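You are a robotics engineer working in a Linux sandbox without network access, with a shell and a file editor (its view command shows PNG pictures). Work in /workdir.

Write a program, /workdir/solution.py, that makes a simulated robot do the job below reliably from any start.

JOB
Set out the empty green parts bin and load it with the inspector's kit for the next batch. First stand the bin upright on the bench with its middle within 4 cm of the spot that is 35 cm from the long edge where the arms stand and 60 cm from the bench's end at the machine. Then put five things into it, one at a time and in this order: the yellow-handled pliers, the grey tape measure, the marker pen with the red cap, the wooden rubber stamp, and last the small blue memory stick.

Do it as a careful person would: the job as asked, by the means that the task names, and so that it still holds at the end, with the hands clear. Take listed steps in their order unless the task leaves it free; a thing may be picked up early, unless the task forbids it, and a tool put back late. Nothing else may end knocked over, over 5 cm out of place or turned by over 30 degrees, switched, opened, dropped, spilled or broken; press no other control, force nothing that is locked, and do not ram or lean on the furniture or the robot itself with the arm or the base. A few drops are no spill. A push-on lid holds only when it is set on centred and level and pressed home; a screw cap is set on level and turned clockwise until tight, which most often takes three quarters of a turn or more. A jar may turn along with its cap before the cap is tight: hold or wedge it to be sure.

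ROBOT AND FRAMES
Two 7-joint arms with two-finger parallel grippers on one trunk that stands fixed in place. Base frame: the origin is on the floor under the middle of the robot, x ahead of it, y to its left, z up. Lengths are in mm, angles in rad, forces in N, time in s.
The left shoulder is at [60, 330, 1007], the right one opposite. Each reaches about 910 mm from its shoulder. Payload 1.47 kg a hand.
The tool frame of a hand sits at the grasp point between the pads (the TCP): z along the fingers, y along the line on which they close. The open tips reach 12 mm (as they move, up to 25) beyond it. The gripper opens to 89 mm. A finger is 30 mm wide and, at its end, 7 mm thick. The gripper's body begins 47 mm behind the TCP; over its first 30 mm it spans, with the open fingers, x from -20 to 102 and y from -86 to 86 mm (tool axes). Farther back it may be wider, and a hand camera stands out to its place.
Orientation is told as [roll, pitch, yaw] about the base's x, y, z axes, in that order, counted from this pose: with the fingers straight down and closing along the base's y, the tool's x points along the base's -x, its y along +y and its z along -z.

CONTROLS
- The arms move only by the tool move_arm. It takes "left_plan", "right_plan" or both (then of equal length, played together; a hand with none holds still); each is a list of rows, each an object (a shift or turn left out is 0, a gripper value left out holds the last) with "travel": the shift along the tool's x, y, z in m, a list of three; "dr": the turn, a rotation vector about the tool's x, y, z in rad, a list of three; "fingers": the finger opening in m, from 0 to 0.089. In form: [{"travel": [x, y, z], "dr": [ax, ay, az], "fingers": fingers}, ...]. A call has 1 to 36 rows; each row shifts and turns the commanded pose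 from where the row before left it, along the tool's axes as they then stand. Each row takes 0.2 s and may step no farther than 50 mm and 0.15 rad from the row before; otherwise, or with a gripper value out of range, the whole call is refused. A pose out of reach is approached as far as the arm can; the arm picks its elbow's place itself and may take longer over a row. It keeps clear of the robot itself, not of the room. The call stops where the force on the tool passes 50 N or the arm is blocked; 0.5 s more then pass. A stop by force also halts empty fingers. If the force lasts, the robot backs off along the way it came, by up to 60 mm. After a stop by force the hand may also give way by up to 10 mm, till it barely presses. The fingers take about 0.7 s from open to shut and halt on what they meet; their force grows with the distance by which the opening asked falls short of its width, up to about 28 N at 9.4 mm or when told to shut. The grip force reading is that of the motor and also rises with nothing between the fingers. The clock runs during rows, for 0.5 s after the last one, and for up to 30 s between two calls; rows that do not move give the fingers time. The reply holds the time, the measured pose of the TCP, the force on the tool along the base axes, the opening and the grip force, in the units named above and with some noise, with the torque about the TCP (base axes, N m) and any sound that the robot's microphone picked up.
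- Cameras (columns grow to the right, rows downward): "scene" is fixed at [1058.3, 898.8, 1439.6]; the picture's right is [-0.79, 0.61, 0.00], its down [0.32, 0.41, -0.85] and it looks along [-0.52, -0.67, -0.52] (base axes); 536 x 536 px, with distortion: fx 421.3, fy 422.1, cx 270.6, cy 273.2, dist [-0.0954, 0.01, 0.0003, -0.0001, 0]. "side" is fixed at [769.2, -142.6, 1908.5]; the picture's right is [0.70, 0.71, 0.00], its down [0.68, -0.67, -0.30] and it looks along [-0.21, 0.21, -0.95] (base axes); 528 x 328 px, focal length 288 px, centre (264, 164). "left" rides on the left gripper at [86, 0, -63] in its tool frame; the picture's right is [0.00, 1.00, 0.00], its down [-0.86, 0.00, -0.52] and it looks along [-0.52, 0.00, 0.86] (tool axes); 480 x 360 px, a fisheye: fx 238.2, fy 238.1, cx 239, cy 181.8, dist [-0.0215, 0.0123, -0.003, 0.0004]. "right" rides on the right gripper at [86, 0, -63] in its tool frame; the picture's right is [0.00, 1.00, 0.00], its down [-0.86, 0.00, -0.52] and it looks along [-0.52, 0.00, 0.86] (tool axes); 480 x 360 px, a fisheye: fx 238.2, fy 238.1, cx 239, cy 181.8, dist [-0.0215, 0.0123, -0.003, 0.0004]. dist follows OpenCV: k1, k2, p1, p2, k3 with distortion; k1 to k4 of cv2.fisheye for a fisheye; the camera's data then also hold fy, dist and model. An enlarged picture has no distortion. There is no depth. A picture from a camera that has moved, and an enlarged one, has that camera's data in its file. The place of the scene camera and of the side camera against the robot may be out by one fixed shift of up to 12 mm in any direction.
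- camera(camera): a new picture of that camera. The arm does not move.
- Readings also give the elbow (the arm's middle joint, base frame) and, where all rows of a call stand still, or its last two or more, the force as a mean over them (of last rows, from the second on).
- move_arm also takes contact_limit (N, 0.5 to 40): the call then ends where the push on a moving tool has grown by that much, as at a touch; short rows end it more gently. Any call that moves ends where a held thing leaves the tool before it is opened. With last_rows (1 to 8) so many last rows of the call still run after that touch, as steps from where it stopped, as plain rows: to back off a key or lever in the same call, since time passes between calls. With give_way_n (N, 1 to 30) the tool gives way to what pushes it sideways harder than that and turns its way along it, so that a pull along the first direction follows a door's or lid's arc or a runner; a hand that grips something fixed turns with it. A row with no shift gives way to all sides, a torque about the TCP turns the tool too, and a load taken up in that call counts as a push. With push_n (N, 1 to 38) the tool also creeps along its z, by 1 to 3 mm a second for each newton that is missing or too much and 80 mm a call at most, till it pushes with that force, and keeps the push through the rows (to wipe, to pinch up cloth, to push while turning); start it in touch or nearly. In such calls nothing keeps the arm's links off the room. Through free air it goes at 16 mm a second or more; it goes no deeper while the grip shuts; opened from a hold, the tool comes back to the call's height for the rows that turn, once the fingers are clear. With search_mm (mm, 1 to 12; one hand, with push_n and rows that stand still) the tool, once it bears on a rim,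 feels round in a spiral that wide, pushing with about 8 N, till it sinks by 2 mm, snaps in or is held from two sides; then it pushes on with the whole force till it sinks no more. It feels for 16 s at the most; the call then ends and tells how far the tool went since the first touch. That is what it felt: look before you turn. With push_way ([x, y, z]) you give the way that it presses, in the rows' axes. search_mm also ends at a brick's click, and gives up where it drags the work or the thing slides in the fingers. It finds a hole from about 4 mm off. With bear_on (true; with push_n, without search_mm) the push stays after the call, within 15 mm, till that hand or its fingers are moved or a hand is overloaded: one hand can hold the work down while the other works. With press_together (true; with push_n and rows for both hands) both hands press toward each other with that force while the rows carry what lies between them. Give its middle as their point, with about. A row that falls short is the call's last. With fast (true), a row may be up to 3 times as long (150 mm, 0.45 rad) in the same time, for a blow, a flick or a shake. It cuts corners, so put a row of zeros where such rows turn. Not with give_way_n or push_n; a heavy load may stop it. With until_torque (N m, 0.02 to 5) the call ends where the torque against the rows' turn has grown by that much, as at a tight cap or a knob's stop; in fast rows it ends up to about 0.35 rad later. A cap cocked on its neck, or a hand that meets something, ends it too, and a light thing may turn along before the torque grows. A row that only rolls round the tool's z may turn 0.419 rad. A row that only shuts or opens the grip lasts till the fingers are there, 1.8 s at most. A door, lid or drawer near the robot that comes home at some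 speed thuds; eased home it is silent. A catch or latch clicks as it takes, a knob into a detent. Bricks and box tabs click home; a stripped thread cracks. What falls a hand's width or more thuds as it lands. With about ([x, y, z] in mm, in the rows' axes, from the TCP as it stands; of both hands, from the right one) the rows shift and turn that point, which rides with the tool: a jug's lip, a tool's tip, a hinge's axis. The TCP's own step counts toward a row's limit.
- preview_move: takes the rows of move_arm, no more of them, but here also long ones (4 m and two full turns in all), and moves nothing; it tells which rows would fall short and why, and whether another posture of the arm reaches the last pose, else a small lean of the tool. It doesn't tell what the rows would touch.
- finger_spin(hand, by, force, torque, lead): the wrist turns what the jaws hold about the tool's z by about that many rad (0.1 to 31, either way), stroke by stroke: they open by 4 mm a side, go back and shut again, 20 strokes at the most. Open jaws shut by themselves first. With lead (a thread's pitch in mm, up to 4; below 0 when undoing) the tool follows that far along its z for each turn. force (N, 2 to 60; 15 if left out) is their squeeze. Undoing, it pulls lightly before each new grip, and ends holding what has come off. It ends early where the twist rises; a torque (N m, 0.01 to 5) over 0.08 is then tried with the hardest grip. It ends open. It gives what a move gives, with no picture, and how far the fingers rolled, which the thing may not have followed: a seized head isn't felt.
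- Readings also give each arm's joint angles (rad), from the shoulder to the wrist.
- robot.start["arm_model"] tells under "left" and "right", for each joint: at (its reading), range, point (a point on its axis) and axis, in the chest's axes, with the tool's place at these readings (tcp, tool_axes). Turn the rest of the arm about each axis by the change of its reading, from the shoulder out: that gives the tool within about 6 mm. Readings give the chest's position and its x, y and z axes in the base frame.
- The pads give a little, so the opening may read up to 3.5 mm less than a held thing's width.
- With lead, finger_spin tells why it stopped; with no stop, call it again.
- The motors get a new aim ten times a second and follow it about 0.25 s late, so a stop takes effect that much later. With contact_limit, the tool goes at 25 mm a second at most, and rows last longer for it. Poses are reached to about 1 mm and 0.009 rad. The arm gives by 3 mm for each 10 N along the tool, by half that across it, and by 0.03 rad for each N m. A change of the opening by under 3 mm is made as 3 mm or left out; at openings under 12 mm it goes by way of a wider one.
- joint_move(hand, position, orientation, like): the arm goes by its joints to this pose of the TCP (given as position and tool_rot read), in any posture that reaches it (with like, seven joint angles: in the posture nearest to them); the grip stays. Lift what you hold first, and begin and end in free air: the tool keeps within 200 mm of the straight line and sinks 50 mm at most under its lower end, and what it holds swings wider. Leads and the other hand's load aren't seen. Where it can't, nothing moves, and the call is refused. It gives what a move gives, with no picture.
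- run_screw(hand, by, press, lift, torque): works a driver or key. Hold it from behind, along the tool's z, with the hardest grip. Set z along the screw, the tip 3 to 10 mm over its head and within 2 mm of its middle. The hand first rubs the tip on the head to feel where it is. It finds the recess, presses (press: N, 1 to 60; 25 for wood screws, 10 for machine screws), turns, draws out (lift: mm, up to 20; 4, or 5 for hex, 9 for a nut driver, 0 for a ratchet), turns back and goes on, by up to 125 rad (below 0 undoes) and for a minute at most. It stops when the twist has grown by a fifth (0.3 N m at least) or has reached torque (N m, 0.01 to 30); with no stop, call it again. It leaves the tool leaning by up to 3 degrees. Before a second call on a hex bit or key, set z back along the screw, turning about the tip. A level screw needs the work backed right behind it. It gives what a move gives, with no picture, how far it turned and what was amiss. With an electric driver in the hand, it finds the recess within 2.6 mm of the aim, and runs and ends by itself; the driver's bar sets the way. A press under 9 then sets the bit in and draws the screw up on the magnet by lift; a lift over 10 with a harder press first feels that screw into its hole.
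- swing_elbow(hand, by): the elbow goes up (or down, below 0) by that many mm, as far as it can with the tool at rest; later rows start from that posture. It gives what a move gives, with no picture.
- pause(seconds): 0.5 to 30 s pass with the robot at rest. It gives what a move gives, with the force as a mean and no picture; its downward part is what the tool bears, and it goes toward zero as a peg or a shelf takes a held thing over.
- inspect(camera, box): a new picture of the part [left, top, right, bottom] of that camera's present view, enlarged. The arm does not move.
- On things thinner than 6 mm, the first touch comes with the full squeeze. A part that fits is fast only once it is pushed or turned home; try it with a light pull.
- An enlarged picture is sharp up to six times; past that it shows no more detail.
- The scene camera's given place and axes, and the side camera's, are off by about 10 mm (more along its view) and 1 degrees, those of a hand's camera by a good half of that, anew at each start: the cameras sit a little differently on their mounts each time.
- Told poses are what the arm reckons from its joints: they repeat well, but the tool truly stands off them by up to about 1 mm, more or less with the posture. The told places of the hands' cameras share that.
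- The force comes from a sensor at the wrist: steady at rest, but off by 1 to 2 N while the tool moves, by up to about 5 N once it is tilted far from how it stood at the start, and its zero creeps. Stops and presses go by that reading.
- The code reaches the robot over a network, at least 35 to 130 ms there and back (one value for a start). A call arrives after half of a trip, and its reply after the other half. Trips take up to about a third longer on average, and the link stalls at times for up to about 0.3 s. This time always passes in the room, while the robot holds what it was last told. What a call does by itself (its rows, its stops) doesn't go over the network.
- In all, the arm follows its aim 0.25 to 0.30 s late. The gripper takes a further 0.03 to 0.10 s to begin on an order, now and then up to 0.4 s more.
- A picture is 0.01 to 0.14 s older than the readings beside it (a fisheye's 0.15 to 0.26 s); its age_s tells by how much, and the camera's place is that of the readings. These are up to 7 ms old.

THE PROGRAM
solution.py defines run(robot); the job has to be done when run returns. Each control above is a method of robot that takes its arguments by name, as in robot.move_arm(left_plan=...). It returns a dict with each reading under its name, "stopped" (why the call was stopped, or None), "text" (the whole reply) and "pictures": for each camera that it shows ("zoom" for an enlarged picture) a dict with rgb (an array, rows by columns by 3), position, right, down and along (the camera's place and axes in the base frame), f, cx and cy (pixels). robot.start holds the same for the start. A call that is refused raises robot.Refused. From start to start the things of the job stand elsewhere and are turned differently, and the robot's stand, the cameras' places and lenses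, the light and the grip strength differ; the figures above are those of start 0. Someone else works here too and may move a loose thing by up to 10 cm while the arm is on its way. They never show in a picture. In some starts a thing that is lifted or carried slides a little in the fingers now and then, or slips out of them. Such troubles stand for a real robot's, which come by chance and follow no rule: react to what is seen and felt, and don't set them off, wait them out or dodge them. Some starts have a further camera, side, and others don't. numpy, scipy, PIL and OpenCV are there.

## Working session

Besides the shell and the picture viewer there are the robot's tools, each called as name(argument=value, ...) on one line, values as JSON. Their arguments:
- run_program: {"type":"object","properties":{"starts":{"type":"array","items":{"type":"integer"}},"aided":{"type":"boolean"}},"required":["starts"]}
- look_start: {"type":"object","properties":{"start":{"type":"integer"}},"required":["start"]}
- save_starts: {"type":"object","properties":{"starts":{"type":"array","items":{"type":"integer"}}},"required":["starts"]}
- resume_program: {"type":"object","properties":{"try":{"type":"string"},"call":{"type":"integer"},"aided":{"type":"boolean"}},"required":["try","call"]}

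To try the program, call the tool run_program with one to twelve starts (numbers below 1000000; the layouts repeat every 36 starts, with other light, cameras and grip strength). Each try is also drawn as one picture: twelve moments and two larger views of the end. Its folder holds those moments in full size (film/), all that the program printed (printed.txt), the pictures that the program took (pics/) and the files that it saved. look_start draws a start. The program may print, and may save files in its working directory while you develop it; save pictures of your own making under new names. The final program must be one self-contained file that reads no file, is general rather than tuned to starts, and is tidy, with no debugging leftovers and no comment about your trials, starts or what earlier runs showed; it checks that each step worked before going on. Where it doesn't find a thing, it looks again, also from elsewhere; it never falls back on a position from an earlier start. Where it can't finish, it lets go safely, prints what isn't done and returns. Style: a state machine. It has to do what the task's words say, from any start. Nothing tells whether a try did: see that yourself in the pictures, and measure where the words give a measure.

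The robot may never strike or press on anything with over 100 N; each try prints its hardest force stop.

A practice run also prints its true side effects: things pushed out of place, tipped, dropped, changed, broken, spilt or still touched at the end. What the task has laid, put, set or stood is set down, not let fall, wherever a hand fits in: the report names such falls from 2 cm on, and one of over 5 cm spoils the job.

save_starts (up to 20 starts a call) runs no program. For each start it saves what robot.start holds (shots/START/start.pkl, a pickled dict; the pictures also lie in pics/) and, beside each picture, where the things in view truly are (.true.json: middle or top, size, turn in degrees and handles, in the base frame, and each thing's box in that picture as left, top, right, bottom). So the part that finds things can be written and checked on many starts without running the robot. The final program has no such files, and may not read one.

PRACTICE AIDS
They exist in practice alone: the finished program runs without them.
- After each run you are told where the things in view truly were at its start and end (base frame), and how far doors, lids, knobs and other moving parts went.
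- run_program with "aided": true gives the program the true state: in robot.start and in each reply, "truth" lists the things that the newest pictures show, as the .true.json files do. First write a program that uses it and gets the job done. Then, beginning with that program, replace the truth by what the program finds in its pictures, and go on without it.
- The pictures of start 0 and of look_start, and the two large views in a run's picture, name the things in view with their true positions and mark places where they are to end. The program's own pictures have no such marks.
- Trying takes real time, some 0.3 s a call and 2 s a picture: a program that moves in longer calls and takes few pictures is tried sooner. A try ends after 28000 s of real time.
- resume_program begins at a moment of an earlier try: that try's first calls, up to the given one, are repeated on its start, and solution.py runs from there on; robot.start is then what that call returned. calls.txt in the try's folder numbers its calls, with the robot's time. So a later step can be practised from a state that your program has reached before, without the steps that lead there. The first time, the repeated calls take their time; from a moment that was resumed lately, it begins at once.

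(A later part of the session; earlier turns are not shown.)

```bash
cd /workdir; sed -n 520,1050p solution.py
```

```text
        return self.middle + self.focal * local[..., :2] * (bent / radius)[..., None]

    def pixel_size(self, points):
        return np.linalg.norm(points - self.eye, axis=-1) / self.focal[0]

    def off_axis(self, pixels):
        angles = np.linspace(0, 1.4, 100)
        bent = np.linalg.norm((pixels - self.middle) / self.focal, axis=-1)
        return np.interp(bent, angles * np.polyval(self.lens, angles ** 2), angles)

    def on_level(self, pixels, height):
        """Where the pixels' rays meet a level plane; far away for those that don't."""
        angle, around = self.off_axis(pixels), heading((pixels - self.middle) / self.focal)
        rays = (level(around) * np.sin(angle)[..., None] + Z * np.cos(angle)[..., None]) @ self.camera[:3, :3].T
        return self.eye + rays * ((height - self.eye[2]) / np.minimum(rays[..., 2:], -1e-3))

    def at(self, image, points):
        """What an image of this view holds for a grid of points; NaN where they aren't in sight."""
        image = np.where(self.blind, np.nan, image).astype(np.float32)
        return cv2.remap(image, self.pixels(points).astype(np.float32), None, cv2.INTER_LINEAR, borderValue=np.nan)

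    def drawn(self, parts):
        canvas = np.zeros(self.hue.shape, np.uint8)
        for part in parts:
            cv2.fillConvexPoly(canvas, cv2.convexHull((8 * self.pixels(part)).astype(np.int32)), 1, shift=3)
        return canvas.view(bool)

    def behind_palm(self, tool):
        return self.grid[..., 1] > self.pixels(place(tool, PALM_EDGE))[:, 1].min() - 12

    def background(self):
        """The brightness of the grey background, carried on behind what is dark or coloured."""
        small = np.s_[::6, ::6]
        brightness, grey = self.brightness[small], (~self.blind & (self.saturation < 0.07))[small]
        estimate = np.percentile(brightness, 70)
        for _ in range(4):
            weight = (grey & (brightness > 0.72 * estimate)).astype(np.float32) + 1e-6
            estimate = cv2.GaussianBlur(brightness * weight, (0, 0), 5) / cv2.GaussianBlur(weight, (0, 0), 5)
        return cv2.resize(estimate, self.hue.shape[::-1]) + 1

    def mask(self, colour):
        """The patches of a colour. The tape's dark grey differs from a shadow by being a little warm."""
        if colour not in self.masks:
            if colour == "dark":
                found = ((self.shade - 12 * self.warmth < 0.35) & (self.shade < 0.8)
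                         & (self.saturation < 0.28) & ~self.mask_of_hue("green") & ~self.blind & ~self.off_bench)
            else:
                found = self.mask_of_hue(colour)
            self.masks[colour] = filled(cv2.medianBlur(found.astype(np.uint8), 3), colour in ("dark", "blue"))
        return self.masks[colour]

    def mask_of_hue(self, colour):
        first, last, least = HUES[colour]
        chroma = self.saturation * self.brightness
        return (first < self.hue) & (self.hue < last) & (chroma > np.clip(least * self.brightness, 6, CLEAR_CHROMA))

    def edge_distance(self, colour, points):
        """How far the points appear from the edge of a colour's patches: below 0 inside."""
        if colour not in self.edges:
            mask = self.mask(colour)
            inside, outside = (cv2.distanceTransform(m.astype(np.uint8), cv2.DIST_L2, 5) for m in (mask, ~mask))
            self.edges[colour] = np.where(mask, 0.5 - inside, outside - 0.5).clip(-200, 200)
        pixels = np.clip(self.pixels(points), 0, self.grid[-1, -1])
        return sample(self.edges[colour], pixels) * self.pixel_size(points)

    def hiding(self, thing, others):
        """The pixels in which the hand or other things hide this one."""
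        line = thing.centre - self.eye

        def in_front(part):
            along = (part - self.eye) @ unit(line)
            return along[(((part - self.eye) ** 2).sum(1) - along ** 2).argmin()] < np.linalg.norm(line) - 12

        parts = [part for other in others for part in other.solid if thing.name == BIN or in_front(part)]
        return self.blind | grown(self.drawn(parts) | self.off_bench & (thing.name == TAPE), 2)


# ---------------------------------------------------------------- fitting shapes to pictures

def rim(part, eye, step):
    """Points, in their order, on the outline of a convex part as it is seen from the eye."""
    offsets = part - eye
    ahead = unit(offsets[(offsets ** 2).sum(1).argmin()])
    flat = offsets @ np.linalg.svd(ahead[None])[2][1:].T / np.maximum(offsets @ ahead, 1)[:, None]
    order = cv2.convexHull(flat.astype(np.float32), returnPoints=False)[:, 0]
    corners = part[np.append(order, order[0])]
    way = np.append(0, np.cumsum(np.linalg.norm(np.diff(corners, axis=0), axis=1)))
    return np.column_stack([np.interp(np.arange(0, way[-1], step), way, values) for values in corners.T])


@dataclass
class Sighting:
    """A thing in a supposed pose, held against one view."""
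    thing: Thing
    view: View
    hidden: np.ndarray

    def edge_points(self):
        """Points, in the thing's frame, that should lie on the visible edge of its colour."""
        form = self.thing.form
        rims = [rim(part, self.view.eye, form.length / 50) for part in self.thing.parts]
        flat = [self.view.pixels(points) for points in rims]
        corner, size = np.vstack(flat).min(0), np.ptp(np.vstack(flat), axis=0).max()
        flat = [(pixels - corner) * 290 / size + 5 for pixels in flat]
        canvas = np.zeros((300, 300), np.uint8)
        for pixels in flat:
            cv2.fillPoly(canvas, [pixels.round().astype(np.int32)], 1)
        points, pixels = np.vstack(rims[:len(form.coloured)]), np.vstack(flat[:len(form.coloured)])
        inner = sample(cv2.erode(canvas, None, iterations=2), pixels) > 0.5
        unseen = sample(self.hidden, self.view.pixels(points), outside=1.0) > 0
        return place(np.linalg.inv(self.thing.pose), points[~inner & ~unseen])

    def misses(self, points):
        return self.view.edge_distance(COLOUR[self.thing.name], place(self.thing.pose, points))

    def patches(self):
        """Round the thing: where its colour should show, where it does, the pixels, and the share in sight."""
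        parts = [place(self.thing.pose, part) for part in self.thing.form.coloured]
        flat = [self.view.pixels(part) for part in parts]
        share = 1 - np.mean([sample(self.hidden, pixels, outside=1.0).mean() for pixels in flat])
        pixels = np.vstack(flat)
        margin = 0.2 * np.ptp(pixels, axis=0).max() + 2
        (left, top), (right, bottom) = (np.maximum(corner, 0).astype(int)
                                        for corner in (pixels.min(0) - margin, pixels.max(0) + margin))
        box = np.s_[top:bottom, left:right]
        drawn, seen = self.view.drawn(parts)[box], ~self.hidden[box]
        return drawn & seen, self.view.mask(COLOUR[self.thing.name])[box] & seen, self.view.grid[box], share

    def overlap(self):
        """How well the shape and the colour's patches agree, from 0 to 1, and the share in sight."""
        expected, found, _, share = self.patches()
        return (expected & found).sum() / max((expected | found).sum(), 1), share

    def agreement(self):
        """The same, but it also counts how closely the edges meet."""
        overlap, share = self.overlap()
        misses = self.misses(self.edge_points())
        closeness = 1 / (1 + (misses / (1.5 + self.view.pixel_size(self.thing.centre))) ** 2)
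        return (overlap + closeness.sum() / max(len(misses), 1)) / 2, share


def agreement(sightings):
    """How well the views bear a thing out, from 0 to 1; less than enough of it in sight counts against it."""
    values, shares = np.array([sighting.agreement() for sighting in sightings]).T
    enough = ENOUGH_OF_BIN if sightings[0].thing.name == BIN else ENOUGH_OF_THING
    return values @ shares ** 2 / max((shares ** 2).sum(), enough ** 2)


def adjust(arrange, spreads):
    """The changes, each within about its spread, for which the sightings that `arrange` gives fit best."""
    spreads = np.array(spreads, float)
    changes, identity = np.zeros(len(spreads)), np.eye(len(spreads))

    def misses_with(values):
        return np.concatenate([sighting.misses(points) for sighting, points in zip(arrange(values * spreads), edges)])

    for softness in (12, 8, 5, 3, 2, 2, 2):
        edges = [sighting.edge_points() for sighting in arrange(changes * spreads)]
        misses = misses_with(changes)
        slopes = np.array([misses_with(changes + 0.02 * step) - misses for step in identity]) / 0.02
        weighted = slopes / (softness ** 2 + misses ** 2)
        changes = changes - np.linalg.solve(weighted @ slopes.T + identity, weighted @ misses + changes)
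    return changes * spreads


def shifted(thing, x, y, yaw, z=0.0):
    return thing.at(pose(turn(Z, yaw) @ thing.pose[:3, :3], thing.centre + (x, y, z)))


def sightings_of(thing, views, others):
    """Its sightings in the views that show some of it."""
    sightings = [Sighting(thing, view, view.hiding(thing, others)) for view in views]
    return [sighting for sighting in sightings if sighting.overlap()[1] > 0.15]


def fitted(thing, views, others):
    """How well the thing fits the views at the best place nearby on its support, and the thing there."""
    sightings = sightings_of(thing, views, others)
    if not sightings:
        return 0.0, thing

    def arrange(changes):
        moved = shifted(thing, *changes)
        return [replace(sighting, thing=moved) for sighting in sightings]

    best = arrange(adjust(arrange, (25, 25, 0.4)))
    return agreement(best), best[0].thing


def guesses(name, view, bench, others):
    """Rough poses in which the thing would explain patches of its colour on the bench."""
    form = FORMS[name][0]
    height = bench.top + np.ptp(form.points[:, 2]) / 2
    _, _, stats, middles = cv2.connectedComponentsWithStats((view.mask(COLOUR[name]) & ~view.blind).astype(np.uint8))
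    pixels, middles = stats[1:, cv2.CC_STAT_AREA], middles[1:]
    places = view.on_level(middles, height)
    areas = pixels * view.pixel_size(places) ** 2 / form.length ** 2
    likely = np.flatnonzero(bench.in_reach(places) & (areas > 0.005) & (areas < 2))
    likely = likely[np.argsort(-areas[likely])][:6]
    groups = {(i,) for i in likely[:4]}
    groups |= {tuple(likely[np.linalg.norm(places[likely] - places[i], axis=1) < form.length]) for i in likely}
    found = []
    for group in map(list, groups):
        middle = np.average(middles[group], 0, pixels[group])
        support = bench.support(name, view.on_level(middle, height), others)
        target = view.on_level(middle, height + support - bench.top)
        hidden = view.hiding(Thing(form, pose(position=target)), others)
        for variant, yaw in product(FORMS[name], np.arange(0, 2 * np.pi, np.pi / 10)):
            sighting = Sighting(Thing(variant, variant.resting(*target[:2], yaw, support)), view, hidden)
            expected, _, grid, _ = sighting.patches()
            if expected.any():
                x, y, _ = target - view.on_level(grid[expected].mean(0), target[2])
                sighting.thing = shifted(sighting.thing, x, y, 0)
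                overlap, share = sighting.overlap()
                found.append((overlap * min(2 * share, 1), sighting.thing))
    return found


def find(name, views, bench, others, believed=None):
    """The ways in which the thing may lie on the bench, each with how well it fits the views; the best first."""
    pool, tried = [guess for view in views for guess in guesses(name, view, bench, others)], []
    for _, thing in sorted(pool, key=lambda guess: -guess[0]):
        alike = [other for other in tried if np.linalg.norm(other.centre - thing.centre) < 0.3 * thing.form.length]
        if len(tried) < 14 and len(alike) < 7 and not any(
                other.form is thing.form and abs(wrap(other.yaw - thing.yaw)) < 0.5 for other in alike):
            tried.append(thing)
    results = [fitted(thing, views, others) for thing in tried + [believed] if thing]

    def favour(thing):
        return 0.05 * bool(believed and thing.matches(believed, 15, 0.3)) - 0.02 * (thing.form is not FORMS[name][0])

    results = [(score + favour(thing), thing) for score, thing in results if bench.in_reach(thing.centre)]
    return sorted(results, key=lambda result: -result[0])


# ---------------------------------------------------------------- what is known of the bench

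COMFORTABLE_BIN, FARTHEST_BIN = 820.0, 850.0  # from the loading arm's shoulder
SPOT_LEEWAY = 28.0  # how much of the spot's tolerance may be spent on bringing the bin into reach
BIN_ASKEW = -0.1  # from facing the loading arm's shoulder


@dataclass
class Bench:
    top: float
    corner: np.ndarray  # where the arms' edge meets the machine's end
    yaw: float

    def to_base(self, from_edge, from_end):
        return self.corner + vector(from_edge, from_end, 0) @ turn(Z, self.yaw).T

    @property
    def spot(self):
        return self.to_base(SPOT_FROM_EDGE, SPOT_FROM_END)

    @property
    def rest_zone(self):
        """The bounds in x and y of the strip along the arms' edge where things may be rested."""
        return list(zip(self.to_base(40, 150)[:2], self.to_base(330, 900)[:2]))

    def room(self, points):
        """How far each set of points keeps from the bench's edges."""
        return ((points - self.corner) @ turn(Z, self.yaw))[..., :2].min((-1, -2))

    def holds(self, points, margin=0.0):
        return self.room(points[..., None, :]) > margin

    def in_reach(self, points):
        """Whether the points lie over the part of the bench that the arms work on."""
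        nearest = np.min([distance_from(side, points) for side in SHOULDER], 0)
        return self.holds(points) & (nearest < 1000) & (points[..., 1] < SHOULDER["left"][1] + 250)

    def support(self, name, point, others):
        """The height at which a thing comes to rest under a point: on the top, or in the bin."""
        return self.top + any(other.encloses(point) for other in others) * (BIN_WALL + HEAP.get(name, 0))

    @property
    def machine(self):
        return place(pose(turn(Z, self.yaw), self.corner), block((-600, 1200), (-500, 0), (0, 1200), 2000.0))


@dataclass
class World:
    """The bench and the things as last seen."""
    bench: Bench = None
    things: dict = field(default_factory=dict)
    loader: str = None  # the arm that loads the bin
    loaded: set = field(default_factory=set)
    doubted: set = field(default_factory=set)  # things that may no longer be where they were seen
    fallen: set = field(default_factory=set)  # things that have slipped, and not been set down since
    clutter: list = field(default_factory=list)  # outlines of what else stands on the bench
    shunned: list = field(default_factory=list)  # tool poses that have given trouble

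    def in_bin(self, name):
        return name in self.loaded

    def over_bin(self, point):
        return any(thing.encloses(point) for thing in self.things.values())

    def update(self, thing):
        """Note where a thing is; what lies in the bin goes along with it."""
        if thing.name == BIN and BIN in self.things:
            shift = thing.pose @ np.linalg.inv(self.things[BIN].pose)
            self.things.update({name: self.things[name].at(shift @ self.things[name].pose)
                                for name in self.loaded})
        elif thing.name != BIN:
            self.loaded = self.loaded | {thing.name} if self.over_bin(thing.centre) else self.loaded - {thing.name}
        self.things[thing.name] = thing

    def choose_loader(self):
        """The arm that loads the bin: one that reaches well into it, and then the one nearer to the kit."""
        def cost(side):
            too_far = max(distance_from(side, self.bench.spot) - SPOT_LEEWAY - FARTHEST_BIN, 0)
            return 200 * too_far + max(distance_from(side, self.things[name].centre) for name in KIT)

        self.loader = min(SHOULDER, key=cost)

    def bin_target(self):
        """The bin on its spot, with its low front to the loading arm."""
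        yaw = heading(self.bench.spot - SHOULDER[self.loader])
        nearer = np.clip(distance_from(self.loader, self.bench.spot) - COMFORTABLE_BIN, 0, SPOT_LEEWAY)
        x, y, _ = self.bench.spot - nearer * level(yaw)
        form = FORMS[BIN][0]
        return Thing(form, form.resting(x, y, yaw + BIN_ASKEW, self.bench.top))

    def with_bin_placed(self):
        """A copy in which the bin stands on its spot and the other things where they are."""
        later = replace(self, things=dict(self.things))
        later.update(self.bin_target())
        return later

    def riding_with(self, name):
        """A thing and what is carried along with it."""
        return [name] + [other for other in KIT if name == BIN and self.in_bin(other)]

    def others(self, *names):
        return [thing for name, thing in self.things.items() if name not in names]

    def obstacles(self, without=(), extra=()):
        parts = [part for thing in self.others(*without) for part in thing.solid]
        return Obstacles([*parts, *extra, *self.clutter, self.bench.machine])


# ---------------------------------------------------------------- measuring the bench

MOUNT_SPREAD = (5.0, 5.0, 5.0, 0.01, 0.01, 0.01)  # how far a hand's camera may sit from its told place
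GREYNESS, GREENNESS = np.float32([[1 / 3, 1 / 3, 1 / 3], [-0.5, 1.0, -0.5]])
STEP_REACH = 4  # grid points to each side of an edge


def bench_height(views):
    """The height of the level plane on which the views show the same detail."""
    greys = [view.logs @ GREYNESS for view in views]
    details = [np.clip(cv2.GaussianBlur(grey, (0, 0), 1.5) - cv2.GaussianBlur(grey, (0, 0), 6), -0.2, 0.2)
               for grey in greys]

    def accord(height):
        grid = vector(np.arange(400, 950, 7)[:, None], np.arange(-600, 400, 7), height)
        seen = np.nan_to_num([view.at(detail, grid) for view, detail in zip(views, details)])
        return (seen.sum(0) ** 2).sum() / (seen ** 2).sum()

    return max(np.arange(600.0, 860.0, 5.0), key=accord)


def steps(views, grid, weights, most):
    """How a mix of the colours' logarithms changes along the rows of a grid, in each view that shows it."""
    seen = np.array([view.at(view.logs @ weights, grid) for view in views])
    return np.ma.masked_invalid(seen[..., 2 * STEP_REACH:] - seen[..., :-2 * STEP_REACH]).clip(-most, most)


def bench_at(views, top):
    """The bench with a top of this height, or None if its edges don't show.

    Its long edge is a step from the dark floor to the bright top; its end is one to the greenish machine.
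    """
    xs, ys = np.arange(250.0, 750.0, 2.0), np.arange(-450.0, 450.0, 10.0)
    brighter = steps(views, vector(xs, ys[:, None], top), GREYNESS, 1.0).mean(0).filled(0)
    edge = xs[STEP_REACH + gaussian_filter1d(brighter, 2).argmax(1)]
    slope, offset = theilslopes(edge, ys, method="joint")[:2]
    on_edge = np.abs(edge - offset - slope * ys) < 10
    if on_edge.mean() < 0.4:
        return None
    slope, offset = np.polyfit(ys[on_edge], edge[on_edge], 1)
    frame = pose(turn(Z, -np.arctan(slope)), (offset, 0, top))
    ys = np.arange(-200.0, -900.0, -2.0)
    grid = place(frame, vector(np.arange(30, 450, 8)[:, None], ys, 0))
    greener = np.ma.median(steps(views, grid, GREENNESS, 0.03), 1).mean(0).filled(0)
    other_shade = np.abs(np.ma.median(steps(views, grid, GREYNESS, 0.1), 1)).mean(0).filled(0)
    strength = gaussian_filter1d(greener * np.sqrt(other_shade), 2)
    if strength.max() < 0.0007:
        return None
    return Bench(top, place(frame, vector([0], ys[STEP_REACH + strength.argmax()], 0))[0], heading(frame[:3, 0]))


def calibrate(views, things):
    """Corrections of each hand's camera and of the bench's height, with which all views agree on the things."""
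    sightings = [(index, sighting) for index, thing in enumerate(things)
                 for sighting in sightings_of(thing, views, things[:index] + things[index + 1:])]

    def mounts(changes):
        return dict(zip(SHOULDER, changes[1:13].reshape(2, 6)))

    def arrange(changes):
        moved = [shifted(thing, *change, changes[0]) for thing, change in zip(things, changes[13:].reshape(-1, 3))]
        remounted = {view: view.remounted(mounts(changes)) for view in views}
        return [Sighting(moved[index], remounted[sighting.view], sighting.hidden) for index, sighting in sightings]

    changes = adjust(arrange, (20.0,) + 2 * MOUNT_SPREAD + len(things) * (25.0, 25.0, 0.4))
    return mounts(changes), changes[0]


def clutter(views, bench, things):
    """Outlines, tile by tile, of what else stands on the bench: where all views show something other than its grey."""
    cells = bench.to_base(np.arange(20, 700, 10)[:, None], np.arange(20, 1300, 10))
    heights = np.arange(10, 170, 15)
    shown = []
    for view in views:
        known = grown(view.drawn([part for thing in things for part in thing.parts]), 4)
        other = np.where(known, np.nan, grown((view.shade < 0.5) | (view.saturation > 0.25), 1))
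        shown.append([view.at(other, cells + height * Z) for height in heights])
    seen, taken = np.isfinite(shown).sum(0), np.nansum(shown, 0)
    standing = np.cumprod((seen >= 3) & (taken > 0.8 * seen), 0).sum(0) * bench.in_reach(cells)
    tops = (cells + heights[standing - 1, None] * Z)[standing > 1]
    tiles = np.unique(tops[:, :2] // 50, axis=0, return_inverse=True)[1]
    return [np.vstack([tops[tiles == tile] + (x, y, 0) for x, y in product((-8, 8), repeat=2)]) for tile in set(tiles)]


# ---------------------------------------------------------------- planning

EASY, BARRED = 9.0, 100.0  # costs up to which a pick has room to spare, and from which a thing can't be done
DETOUR = 8.0  # the cost that is worth a rest on the way
SPARE = 9.0  # margin for the errors of a forecast
RELEASE_GAP = 6.0  # opening beyond a thing's width
HOVER = 100.0


@dataclass(frozen=True)
class Seat:
    """How a thing is held and where it goes in the bin, so that the hand and the whole kit fit in."""
    facings: tuple
    slide: float
    tilt: float
    where: tuple  # x, y, askew, pitch, roll, lift in the bin
    leeway: tuple


SEATS = {
    PLIERS: Seat((0,), -3, 0.77, (18.5, 5, -0.58, 0.04, 0.49, 0), (15, 8, 0.15, 0.1, 0.1, 0)),
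    TAPE: Seat((0, np.pi), -2, 0.58, (-67, -26.5, -0.7, 0, 0, 0), (15, 12, 0.3, 0.02, 0.02, 0)),
    PEN: Seat((0, np.pi), -22, 0.55, (23, 16, 0.6, 0, -0.29, 14), (25, 15, 0.4, 0.2, 0.2, 14)),
    STAMP: Seat((1.7, 4.82), 0, 0.47, (-68, 24, 1.0, 0, 0, 0), (18, 15, 0.4, 0.03, 0.03, 0)),
    STICK: Seat((0, np.pi), -5, 0.55, (2, 15, 0.55, 0, 0.1, 22), (30, 18, 0.4, 0.3, 0.3, 18)),
}
WHOLE_BIN = [(-95, 60), (-55, 55), (-1.3, 1.3), (-0.3, 0.45), (-0.45, 0.45), (0, 45)]


@dataclass
class Carry:
    """One pick and put."""
    thing: Thing
    side: str
    grip: Grip
    hold: np.ndarray  # the thing's pose in the tool frame
    end: np.ndarray  # the thing's pose when it is let go
    cost: float
    final: bool  # False for a rest on the way

    @property
    def pick(self):
        return gripped(self.thing.pose, self.grip) @ np.linalg.inv(self.hold)

    @property
    def put(self):
        return self.end @ np.linalg.inv(self.hold)

    @property
    def into_bin(self):
        return self.final and self.thing.name != BIN

    @property
    def end_form(self):
        """The form in which the thing is left: as it was found, unless it is stood up."""
        form = self.thing.form
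        return form if self.end[2, :3] @ form.rotation[2] > 0.99 else self.thing.upright


def cheapest(carries):
    possible = [carry for carry in carries if carry and carry.cost < BARRED]
    return min(possible, key=lambda carry: carry.cost, default=None)


def feasible(carries):
    """The carries that can be made, or else the one that comes nearest."""
    return [carry for carry in carries if carry.cost < BARRED] or [min(carries, key=lambda carry: carry.cost)]


def shortfall(value, least, ample):
    """The cost of a margin: none when ample, barred when under the least."""
    short = np.maximum((ample - value) / (ample - least), 0)
    return np.where(short > 1, BARRED + 10 * short, 4 * short ** 2)


def minimise(cost, bounds, rounds=12, count=80):
    """A repeatable search that samples ever closer round its best samples."""
    random = np.random.default_rng(0)
    low, high = np.array(bounds, float).T
    samples = np.vstack([(low + high) / 2, random.uniform(low, high, (4 * count, len(low)))])
    values = cost(*samples.T)
    for _ in range(rounds):
        best = np.argsort(values)[:12]
        samples, values = samples[best], values[best]
        spread = 0.6 * samples.std(0) + 0.015 * (high - low)
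        fresh = samples[random.integers(len(best), size=count)] + random.normal(size=(count, len(low))) * spread
        fresh = np.clip(fresh, low, high)
        samples, values = np.vstack([samples, fresh]), np.concatenate([values, cost(*fresh.T)])
    return samples[values.argmin()], values.min()


def approach_opening(grip):
    return min(grip.width + grip.gap, FULL_OPEN)


def release_opening(grip):
    return grip.width + RELEASE_GAP


def open_hand(grip, hold, poses):
    """The points of the hand, open round a thing at these poses."""
    return place(poses @ np.linalg.inv(hold), hand_points(approach_opening(grip)))
```

```bash
cd /workdir; sed -n 1050,1500p solution.py
```

```text
def gripped(resting, grip):
    """A thing's pose once the fingers have closed on it."""
    return pose(turn(Z, grip.twist) @ resting[:3, :3], resting[:3, 3])


def holds(form, grip, facing, slide, tilt):
    """A resting thing's pose in the tool frame, for a hand with this facing that leans by `tilt` along it."""
    resting = form.resting(0, 0, 0, 0)
    top = place(resting, form.points)[:, 2].max()
    facing = facing + heading(form.rotation @ np.array(grip.axis)) + np.pi / 2
    rotation = turn(Z, facing) @ FINGERS_DOWN @ turn(Y, tilt)
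    sine, cosine = np.sin(tilt)[..., None], np.cos(tilt)[..., None]
    tip_height = grip.low + PAD_HALF * np.abs(sine)
    across, back = (a.ravel() for a in np.meshgrid(np.linspace(-1, 1, 17) * PAD_HALF, np.linspace(0, PAD_LENGTH, 21)))
    touching = tip_height + across * sine + back * cosine < top
    lead = ((across * cosine - back * sine) * touching).sum(-1) / touching.sum(-1)
    point = place(resting, np.array([grip.point], float))[0] * (1, 1, 0)
    tip = point + level(facing) * (slide - lead)[..., None] + Z * tip_height
    return np.linalg.inv(pose(rotation, tip - tip_depth(grip.width) * rotation[..., 2])) @ resting


class Planner:
    """Chooses carries for one thing among the others, bar the `ignored`; `spare` adds to the hand's margins."""

    def __init__(self, world, name, spare=0.0, ignored=()):
        self.world, self.thing, self.bench, self.spare = world, world.things[name], world.bench, spare
        self.left_out = [other for each in (name, *ignored) for other in world.riding_with(each)]
        self.others = world.obstacles(self.left_out)
        self.upright = self.thing.upright

    def onward(self):
        """The carry to the goal, or else one to a rest from which that can be made."""
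        arrivals = self.arrivals()
        direct = cheapest(self.direct(arrival) for arrival in arrivals)
        if direct and direct.cost < min(arrival.cost for arrival in arrivals) + DETOUR:
            return direct
        return cheapest([direct, self.to_rest(arrivals)])

    def aside(self, wanted=None):
        """A carry that rests the thing out of the way of the bin, and of the hand in a `wanted` carry."""
        arrivals = Planner(self.world.with_bin_placed(), self.thing.name).arrivals()
        hand = hand_parts(approach_opening(wanted.grip)) if wanted else []
        return self.to_rest(arrivals, [place(wanted.pick, part) for part in hand])

    def afresh(self):
        """A carry that takes the thing up and sets it down in the same place."""
        return cheapest(self.in_place(side, grip, bounds) for side, grip, bounds in self.choices(self.thing.form)
                        if not grip.twist)

    def easily_picked(self):
        return any(self.in_place(*choice).cost < EASY for choice in self.choices(self.thing.form))

    # ---- costs

    def arm_cost(self, side, tools):
        lean, spin = lean_and_spin(side, tools)
        reach = np.minimum(reach_left(side, tools), reach_left(side, raised(tools, HOVER)) + 4)
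        wrist = wrist_of(side, tools)
        forearm = wrist[..., None, :] + unit(SHOULDER[side] - wrist)[..., None, :] * np.arange(0, 200, 40)[:, None]
        room = np.minimum(self.others.clearance(forearm, 100.0), wrist[..., 2] - self.bench.top) - WRIST_RADIUS
        shunned = sum(25 * np.exp(-((tools - tool)[..., :3, :] ** 2 / (0.1, 0.1, 0.1, 150)).sum((-1, -2)))
                      for tool in self.world.shunned)
        return (shortfall(reach, -1, 7) + shortfall(SPIN_LIMIT - np.abs(spin), 0, 1.3) + shortfall(room, 5, 30)
                + 0.8 * (lean ** 2).sum(-1) + shunned)

    def lean_cost(self, grip, hand):
        """The cost of a hand that leans so far that it comes near to the bench."""
        heights, body = hand[..., 2] - self.bench.top, hand_points(approach_opening(grip))[:, 2] < -35
        return shortfall(heights[..., body].min(-1), 4, 14) + shortfall(heights.min(-1), -1, 0)

    def bench_cost(self, side, grip, hold, poses, others=None):
        """The cost of taking or leaving the thing at these poses on the bench."""
        hand, tools = open_hand(grip, hold, poses), poses @ np.linalg.inv(hold)
        straight = np.clip((LEAST_BEND + 0.05 - wrist_bend(side, tools)) / 0.2, 0, 2)
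        return (self.arm_cost(side, tools) + self.lean_cost(grip, hand) + DETOUR * straight ** 2
                + shortfall((others or self.others).clearance(hand) - self.spare, 8, 20))

    def grip_cost(self, grip, hold, slide):
        """The cost of a hold as such: off the grip's middle, or with the hand too near the thing."""
        resting = self.thing.form.resting(0, 0, 0, 0)
        gap = Obstacles(self.thing.at(resting).solid).clearance(open_hand(grip, hold, gripped(resting, grip)))
        return shortfall(gap, 1, 5) + 1.5 * (slide / max(grip.slide, 1)) ** 2 + grip.risk

    def pick_cost(self, side, grip, hold, slide):
        return self.bench_cost(side, grip, hold, gripped(self.thing.pose, grip)) + self.grip_cost(grip, hold, slide)

    # ---- carries

    def grips(self, form):
        """With less margin, the fingers also open less."""
        return [replace(grip, gap=grip.gap + min(self.spare, 0)) for grip in form.grips]

    def choices(self, form):
        """Each arm, grip and facing, with the bounds of facing, slide and tilt."""
        for side, grip, facing in product(SHOULDER, self.grips(form), (0, np.pi)):
            swivel = np.pi / 2 if grip.round else 0
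            yield side, grip, [(facing - swivel, facing + swivel), (-grip.slide, grip.slide), (-0.9, 1.1)]

    def best_hold(self, form, side, grip, bounds, cost, end, final=False):
        """The carry to `end` in the hold within the bounds for which `cost(hold, slide)` is least."""
        def hold_cost(facing, slide, tilt):
            return cost(holds(form, grip, facing, slide, tilt), slide)

        best, value = minimise(hold_cost, bounds, 4, 30)
        return Carry(self.thing, side, grip, holds(form, grip, *best), end, value, final)

    def in_place(self, side, grip, bounds):
        """The best way to grip the thing and leave it where it is."""
        return self.best_hold(self.thing.form, side, grip, bounds, partial(self.pick_cost, side, grip), self.thing.pose)

    def righting(self, side, grip, bounds):
        """The best hold for standing a toppled thing up, wherever that is done."""
        lying, standing = (form.resting(0, 0, 0, self.bench.top) for form in (self.thing.form, self.upright))

        def cost(hold, slide):
            leaning = sum(self.lean_cost(grip, open_hand(grip, hold, each)) for each in (lying, standing))
            return leaning + self.grip_cost(grip, hold, slide)

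        return self.best_hold(self.thing.form, side, grip, bounds, cost, standing)

    def arrivals(self):
        """The ways to set the thing down at its goal, leaving aside how it gets into the hand."""
        if self.thing.name == BIN:
            found = [self.to_spot(*choice) for choice in self.choices(self.upright)]
        else:
            seat, grip = SEATS[self.thing.name], self.grips(self.upright)[0]
            found = [self.to_seat(grip, holds(self.upright, grip, facing, seat.slide, seat.tilt))
                     for facing in seat.facings]
        return feasible(found)

    def direct(self, arrival):
        """The arrival as a whole carry from where the thing is."""
        if self.thing.form is not self.upright:
            return None
        cost = arrival.cost + self.bench_cost(arrival.side, arrival.grip, arrival.hold, self.thing.pose)
        return replace(arrival, cost=float(cost))

    def to_spot(self, side, grip, bounds):
        target = self.world.bin_target()
        crowding = shortfall(self.others.clearance(target.points), 3, 15)

        def cost(hold, slide):
            return self.bench_cost(side, grip, hold, target.pose) + self.grip_cost(grip, hold, slide) + crowding

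        return self.best_hold(self.upright, side, grip, bounds, cost, target.pose, final=True)

    def seat_poses(self, grip, hold, x, y, askew, pitch, roll, lift):
        """The thing in the bin, lowered till it or the hand is `lift` over the floor, and its gap from there."""
        bin_ = self.world.things[BIN]
        facing = heading(self.upright.rotation @ hold[0, :3])
        rotation = turn(Z, bin_.yaw + askew) @ turn(Y, pitch) @ turn(X, roll) @ turn(Z, -facing) @ self.upright.rotation
        poses = pose(rotation, vector(x, y, 0) @ bin_.pose[:3, :3].T + bin_.centre)
        lowest = place(poses, self.upright.points)[..., 2].min(-1)
        tips = place(poses @ np.linalg.inv(hold), hand_points(release_opening(grip)))[..., 2].min(-1)
        return raised(poses, self.bench.top + BIN_WALL + lift - np.minimum(lowest, tips)), np.maximum(lowest - tips, 0)

    def to_seat(self, grip, hold):
        """The best place in the bin for the thing in this hold."""
        side, seat, bin_ = self.world.loader, SEATS[self.thing.name], self.world.things[BIN]
        walls, contents = Obstacles(banked_walls(bin_)), self.world.obstacles(without=(self.thing.name, BIN))
        stands = self.thing.name in STANDING
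        lying_height = self.upright.resting(0, 0, 0, self.bench.top + BIN_WALL)[2, 3]
        nominal, leeway = np.array(seat.where), np.array(seat.leeway)

        def cost(*where):
            pitch, roll, lift = where[3:]
            poses, gap = self.seat_poses(grip, hold, *where)
            tools = poses @ np.linalg.inv(hold)
            hand, load = place(tools, hand_points(release_opening(grip))), place(poses, self.upright.points)
            inside = (BIN_FOOT - BIN_WALL - np.abs(place(np.linalg.inv(bin_.pose), load)[..., :2])).min((-1, -2))
            fall = poses[..., 2, 3] - lying_height - lift
            return (self.arm_cost(side, tools) + shortfall(walls.clearance(hand), 0, 11) + shortfall(inside, 1, 8)
                    + shortfall(contents.clearance(hand), *((0, 10) if stands else (-4, 1)))
                    + shortfall(contents.clearance(load), *((0, 8) if stands else (-4, 0)))
                    + shortfall(-gap, -14, -3) + np.maximum(fall - 12, 0) ** 2 / 25 + lift * (0.8 if stands else 0.15)
                    + (pitch ** 2 + roll ** 2) * (100 if stands else 2)
                    + np.hypot(where[0] - nominal[0], 2 * (where[1] - nominal[1])) / 15)

        best, value = minimise(cost, list(zip(nominal - leeway, nominal + leeway)))
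        if value > 25:
            best, value = min((best, value), minimise(cost, WHOLE_BIN, 16, 200), key=lambda found: found[1])
        return Carry(self.thing, side, grip, hold, self.seat_poses(grip, hold, *best)[0], value, True)

    def to_rest(self, arrivals, reserved=()):
        """The next carry toward resting the thing upright and shut, ready for one of the arrivals."""
        form = self.thing.form
        if form.ajar:
            return cheapest(self.in_place(*choice) for choice in self.choices(form))
        carry = self.to_free_place(self.upright, arrivals, reserved)
        if carry or form is self.upright:
            return carry
        return self.to_free_place(form, feasible([self.righting(*choice) for choice in self.choices(form)]), reserved)

    def to_free_place(self, form, sequels, reserved):
        """The best carry to a free place on the bench, in this form, from which one of the sequels can follow."""
        target = self.world.bin_target().parts if self.thing.name != BIN else []
        planned = self.world.obstacles(self.left_out, [*target, *reserved])
        (near, far), (first, last) = self.bench.rest_zone
        found = []
        for side, grip, bounds in self.choices(self.thing.form):
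            if self.in_place(side, grip, bounds).cost >= BARRED:
                continue

            def cost(facing, slide, tilt, x, y, yaw):
                hold = holds(self.thing.form, grip, facing, slide, tilt)
                poses = form.resting(x, y, yaw, self.bench.top)
                load = place(poses, form.points)
                then = np.min([sequel.cost + self.bench_cost(sequel.side, sequel.grip, sequel.hold, poses, planned)
                               for sequel in sequels], 0)
                way = np.hypot(x - self.thing.centre[0], y - self.thing.centre[1])
                return (self.pick_cost(side, grip, hold, slide) + self.bench_cost(side, grip, hold, poses)
                        + shortfall(planned.clearance(load, 70.0), 15, 65) + shortfall(self.bench.room(load), 15, 45)
                        + np.minimum(then, 40 + then / 20) + way / 200)

            best, value = minimise(cost, bounds + [(near, far), (first, last), (-np.pi, np.pi)])
            found.append(Carry(self.thing, side, grip, holds(self.thing.form, grip, *best[:3]),
                               form.resting(*best[3:], self.bench.top), value, False))
        return cheapest(found)


def banked_walls(bin_):
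    """The bin's walls, the side walls made thick to the outside so that a search is led inward."""
    bank = block((-BIN_HALF[0], BIN_HALF[0]), (BIN_HALF[1] - BIN_WALL, 300), (0, BIN_HEIGHT / 2), 300.0)
    return bin_.solid + [place(bin_.pose, bank), place(bin_.pose, mirrored(bank))]


def gap_between(thing, other):
    return Obstacles(other.parts).clearance(thing.points, 200.0)


def in_the_bins_way(world, name):
    """Whether a thing lies on the bin's spot, or so near that it would be hard to pick up later."""
    later = world.with_bin_placed()
    gap = gap_between(world.things[name], later.things[BIN])
    return gap < 25 or (gap < 150 and not Planner(later, name, SPARE).easily_picked())


def make_way_for(plan, world, name):
    """The carry that `plan` gives, or else one that moves a neighbour out of its way; with less margin if need be."""
    gaps = {other.name: gap_between(world.things[name], other) for other in world.others(name, *world.loaded)}
    neighbours = sorted((other for other in gaps if gaps[other] < 200), key=lambda other: (other == BIN, gaps[other]))

    def attempts():
        yield plan(Planner(world, name))
        for spare in (-SPARE / 2, -SPARE):
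            yield plan(Planner(world, name, spare))
            for count, other in enumerate(neighbours, 1):
                wanted = plan(Planner(world, name, ignored=neighbours[:count]))
                carry = wanted and (Planner(world, other).aside(wanted) or Planner(world, other, spare).aside(wanted))
                if carry and (carry.thing.form.ajar or not close(carry.end, carry.thing.pose, 25, 0.3)):
                    yield carry

    return next(filter(None, attempts()), None)


def leans_on_bin(world, name):
    """Whether a thing that has fallen reaches over the bin's wall from outside."""
    return name in world.fallen and not world.in_bin(name) and world.things[BIN].encloses(world.things[name].points, 6)


def choose_carry(world, name):
    """The next carry toward getting a thing to its goal, or None; what is in the bin's way is moved first."""
    if world.in_bin(name):
        return Planner(world, name, -SPARE).afresh()
    if any(leans_on_bin(world, other) for other in KIT):
        return make_way_for(Planner.aside, world, BIN)
    for other in KIT:
        if name == BIN and not world.in_bin(other) and in_the_bins_way(world, other):
            carry = make_way_for(Planner.aside, world, other)
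            if carry:
                return carry
    return make_way_for(Planner.onward, world, name)


# ---------------------------------------------------------------- moving

FREE_STEP, LOADED_STEP, CREEP_STEP, TURN_STEP, MOST_ROWS = 45.0, 30.0, 2.0, 0.13, 36
MARGIN, HEADROOM = 22.0, 30.0  # kept on the way from other things, and over the bench
SAG = 22.0  # how far a load may slide down in the fingers
FORECOURT, ROUND_BIN = 40.0, 150.0  # a load passes this far before the bin, and this far beside its middle
TOUCH = 3.0  # N
INWARD = {"left": -1, "right": 1}
EASY_POSTURE = [0.0, 0.4, 0.0, 1.3, 0.0, 1.5, 0.0]


def station(side, radius, inward, height, spin=0.0, tilt=0.0):
    """A tool pose, told from the shoulder in the same way for both arms."""
    bearing = INWARD[side] * inward
    rotation = turn(Z, bearing + INWARD[side] * spin) @ FINGERS_DOWN @ turn(Y, tilt)
    return pose(rotation, SHOULDER[side] * (1, 1, 0) + radius * level(bearing) + height * Z)


PARKED = {side: station(side, 530, -0.1, 1150) for side in SHOULDER}
IN_THE_OPEN = {side: station(side, 530, 0.2, 1150) for side in SHOULDER}


def between(start, end, step):
    """Poses from after the start up to the end, none more than a row from the one before."""
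    swing = Rotation.from_matrix(start[:3, :3].T @ end[:3, :3]).as_rotvec()
    shift = end[:3, 3] - start[:3, 3]
    count = int(max(np.linalg.norm(shift) / step, np.linalg.norm(swing) / TURN_STEP) - 1e-6) + 1
    share = np.arange(1, count + 1)[:, None] / count
    return list(pose(start[:3, :3] @ Rotation.from_rotvec(share * swing).as_matrix(), start[:3, 3] + share * shift))


def across(side, start, end):
    """Tool poses from start to end, round the shoulder and with the wrist kept within its limits."""
    ends = np.stack([start, end])
    lean, spin = lean_and_spin(side, ends)
    offset = ends[:, :3, 3] - SHOULDER[side]
    stops = np.column_stack([np.hypot(offset[:, 0], offset[:, 1]), heading(offset), offset[:, 2], spin, lean])
    span = stops[1] - stops[0]
    count = int(max(np.linalg.norm(offset[1] - offset[0]) / 30, abs(span[3]) / 0.11, np.linalg.norm(span[4:]) / 0.11))
    stops = np.linspace(*stops, count + 2)
    position = SHOULDER[side] + stops[:, :1] * level(stops[:, 1]) + stops[:, 2:3] * Z
    return with_bent_wrist(side, tool_pose(side, position, stops[:, 4:], stops[:, 3]))


def lifted(side, path, hand, load, obstacles, floor):
    """The path, raised where the hand or its load would come too near to the bench or to other things.

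    A load is kept low, with a margin that narrows toward the ends of its way.
    """
    lowest = place(path, np.vstack([hand, load]))[..., 2].min(-1)
    lifts = np.maximum(floor + HEADROOM - lowest, 0)
    rows = np.arange(len(path))
    margins = np.minimum(7 + 2.5 * np.minimum(rows, rows[::-1]), MARGIN) if len(load) else MARGIN
    for _ in range(24):
        tools = within_reach(side, raised(path, lifts))
        points = np.concatenate([place(tools, hand), place(tools, load) - SAG * Z], -2)
        blocked = obstacles.clearance(points, MARGIN) < margins
        if not blocked.any():
            break
        lifts = lifts + 10 * blocked
    heights = maximum_filter1d(path[:, 2, 3] + lifts, 3)
    heights = np.minimum(np.maximum.accumulate(heights), np.maximum.accumulate(heights[::-1])[::-1])  # no dips
    return within_reach(side, raised(path, heights - path[:, 2, 3]))


def way_in(world, carry, start):
    """Two legs of tool poses: to the bin's low front, and in, just over the lip and the contents."""
    bin_pose = world.things[BIN].pose
    start, put, seat = (np.linalg.inv(bin_pose) @ each for each in (start, carry.put, carry.end))
    inside = pose(position=-Y * seat[1, 3]) @ put
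    load = place(inside @ carry.hold, carry.thing.form.points)
    points = np.vstack([load, place(inside, hand_points(carry.grip.width))])
    by_wall = np.abs(points[:, 1]) > BIN_MOUTH - 15
    sill = max([BIN_LIP] + [world.things[name].points[:, 2].max() - world.bench.top for name in world.loaded])
    lift = (np.where(by_wall, BIN_HEIGHT, sill) - BIN_HEIGHT / 2 - points[:, 2]).max() + HEADROOM
    before = pose(position=-X * (load[:, 0].max() + BIN_HALF[0] + FORECOURT)) @ inside
    x, y, z = start[:3, 3]
    corner = pose(start[:3, :3], (min(x, before[0, 3]), np.clip(y, -ROUND_BIN, ROUND_BIN), z))
    return [bin_pose @ np.stack(leg) for leg in ([corner, before, raised(before, lift)], [raised(inside, lift)])]


def row(start, end):
    change = np.linalg.inv(start) @ end
    return {"travel": (change[:3, 3] / 1000).tolist(), "dr": Rotation.from_matrix(change[:3, :3]).as_rotvec().tolist()}


class Arm:
    def __init__(self, robot, side):
        self.robot, self.side = robot, side
        self.read(robot.start)

    def read(self, reply):
        rotation = Rotation.from_euler("xyz", reply[f"{self.side}_tool_rot"]).as_matrix() @ TOLD_ZERO
        self.tool = pose(rotation, reply[f"{self.side}_position"])
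        self.width = reply[f"{self.side}_gripper_width"]
        self.joints = reply[f"{self.side}_joint angles"]
        return reply["stopped"]

    @property
    def points(self):
        return hand_points(float(np.clip(round(self.width), 0, FULL_OPEN)))

    @property
    def twisted(self):
        """Whether the upper arm has rolled, or the wrist flipped, so that a joint may soon meet its limit."""
        return abs(self.joints[2]) > 1.0 or (abs(self.joints[4]) > 1.0 and self.joints[5] < 0)

    def play(self, rows, **limits):
        return self.read(self.robot.move_arm(**{f"{self.side}_plan": rows}, **limits))

    def move(self, path, step=FREE_STEP, **limits):
        """Go through the poses. Returns why the arm stopped on the way, or None."""
        path = list(path)
        while path:
            path = [fine for a, b in zip([self.tool] + path, path) for fine in between(a, b, step)]
            part, path = path[:MOST_ROWS], path[MOST_ROWS:]
            stopped = self.play([row(a, b) for a, b in zip([self.tool] + part, part)], **limits)
            if stopped:
                return stopped
        return None

    def arrive(self, path, step=FREE_STEP):
        """Go through the poses and true up the last. Tells whether the tool got there."""
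        if self.move(path, step):
            return False
        if not close(self.tool, path[-1], 1.2, 0.012):
            self.move(path[-1:], step)
        return close(self.tool, path[-1], 8, 0.05)

    def take_easy_posture(self, end):
        """Go to a pose in free air by the joints, so that each ends far from its limits."""
        orientation = Rotation.from_matrix(end[:3, :3] @ TOLD_ZERO).as_euler("xyz")
        with suppress(self.robot.Refused):
            self.read(self.robot.joint_move(hand=self.side, position=end[:3, 3].tolist(),
                                            orientation=orientation.tolist(), like=EASY_POSTURE))

    def lower(self, end, beyond, touch):
        """Go over a pose, straight down to it and `beyond`, but stop at a touch. Returns why it stopped, or None."""
        height = max(self.tool[2, 3] - end[2, 3], 0)
        approach = within_reach(self.side, raised(end, np.linspace(height, min(height, 12), 2 + int(height / 40))))
        return (self.move(approach, contact_limit=touch)
                or self.move([raised(end, -beyond)], CREEP_STEP, contact_limit=touch))

    def rise(self, height, **limits):
        return self.move(within_reach(self.side, raised(self.tool, np.array([5, 15, height]))), LOADED_STEP, **limits)

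    def open_to(self, opening):
        return self.play([{"fingers": min(opening, FULL_OPEN) / 1000}])

    def picture(self):
        """A picture of the hand's camera, taken once the arm is at rest, with the hand's pose and opening."""
        self.read(self.robot.pause(seconds=0.5))
        return self.robot.camera(camera=self.side)["pictures"][self.side], self.tool, self.width


class Arms(dict):
    """Both arms, by their sides, and their ways over the bench."""

    def __init__(self, robot, world):
        super().__init__({side: Arm(robot, side) for side in SHOULDER})
        self.world = world

    def go(self, side, end):
        """Take an empty hand to a pose; the other arm makes room. Tells whether it got there."""
        self.park("left" if side == "right" else "right")
        if self[side].twisted:
            self.travel(side, IN_THE_OPEN[side])
            if close(self[side].tool, IN_THE_OPEN[side], 160, 1.0):
                self[side].take_easy_posture(IN_THE_OPEN[side])
        return self.travel(side, end)

    def travel(self, side, end):
        arm, world = self[side], self.world
        path = across(side, arm.tool, end)
        if world.bench:
            path = lifted(side, path, arm.points, np.zeros((0, 3)), world.obstacles(), world.bench.top)
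```

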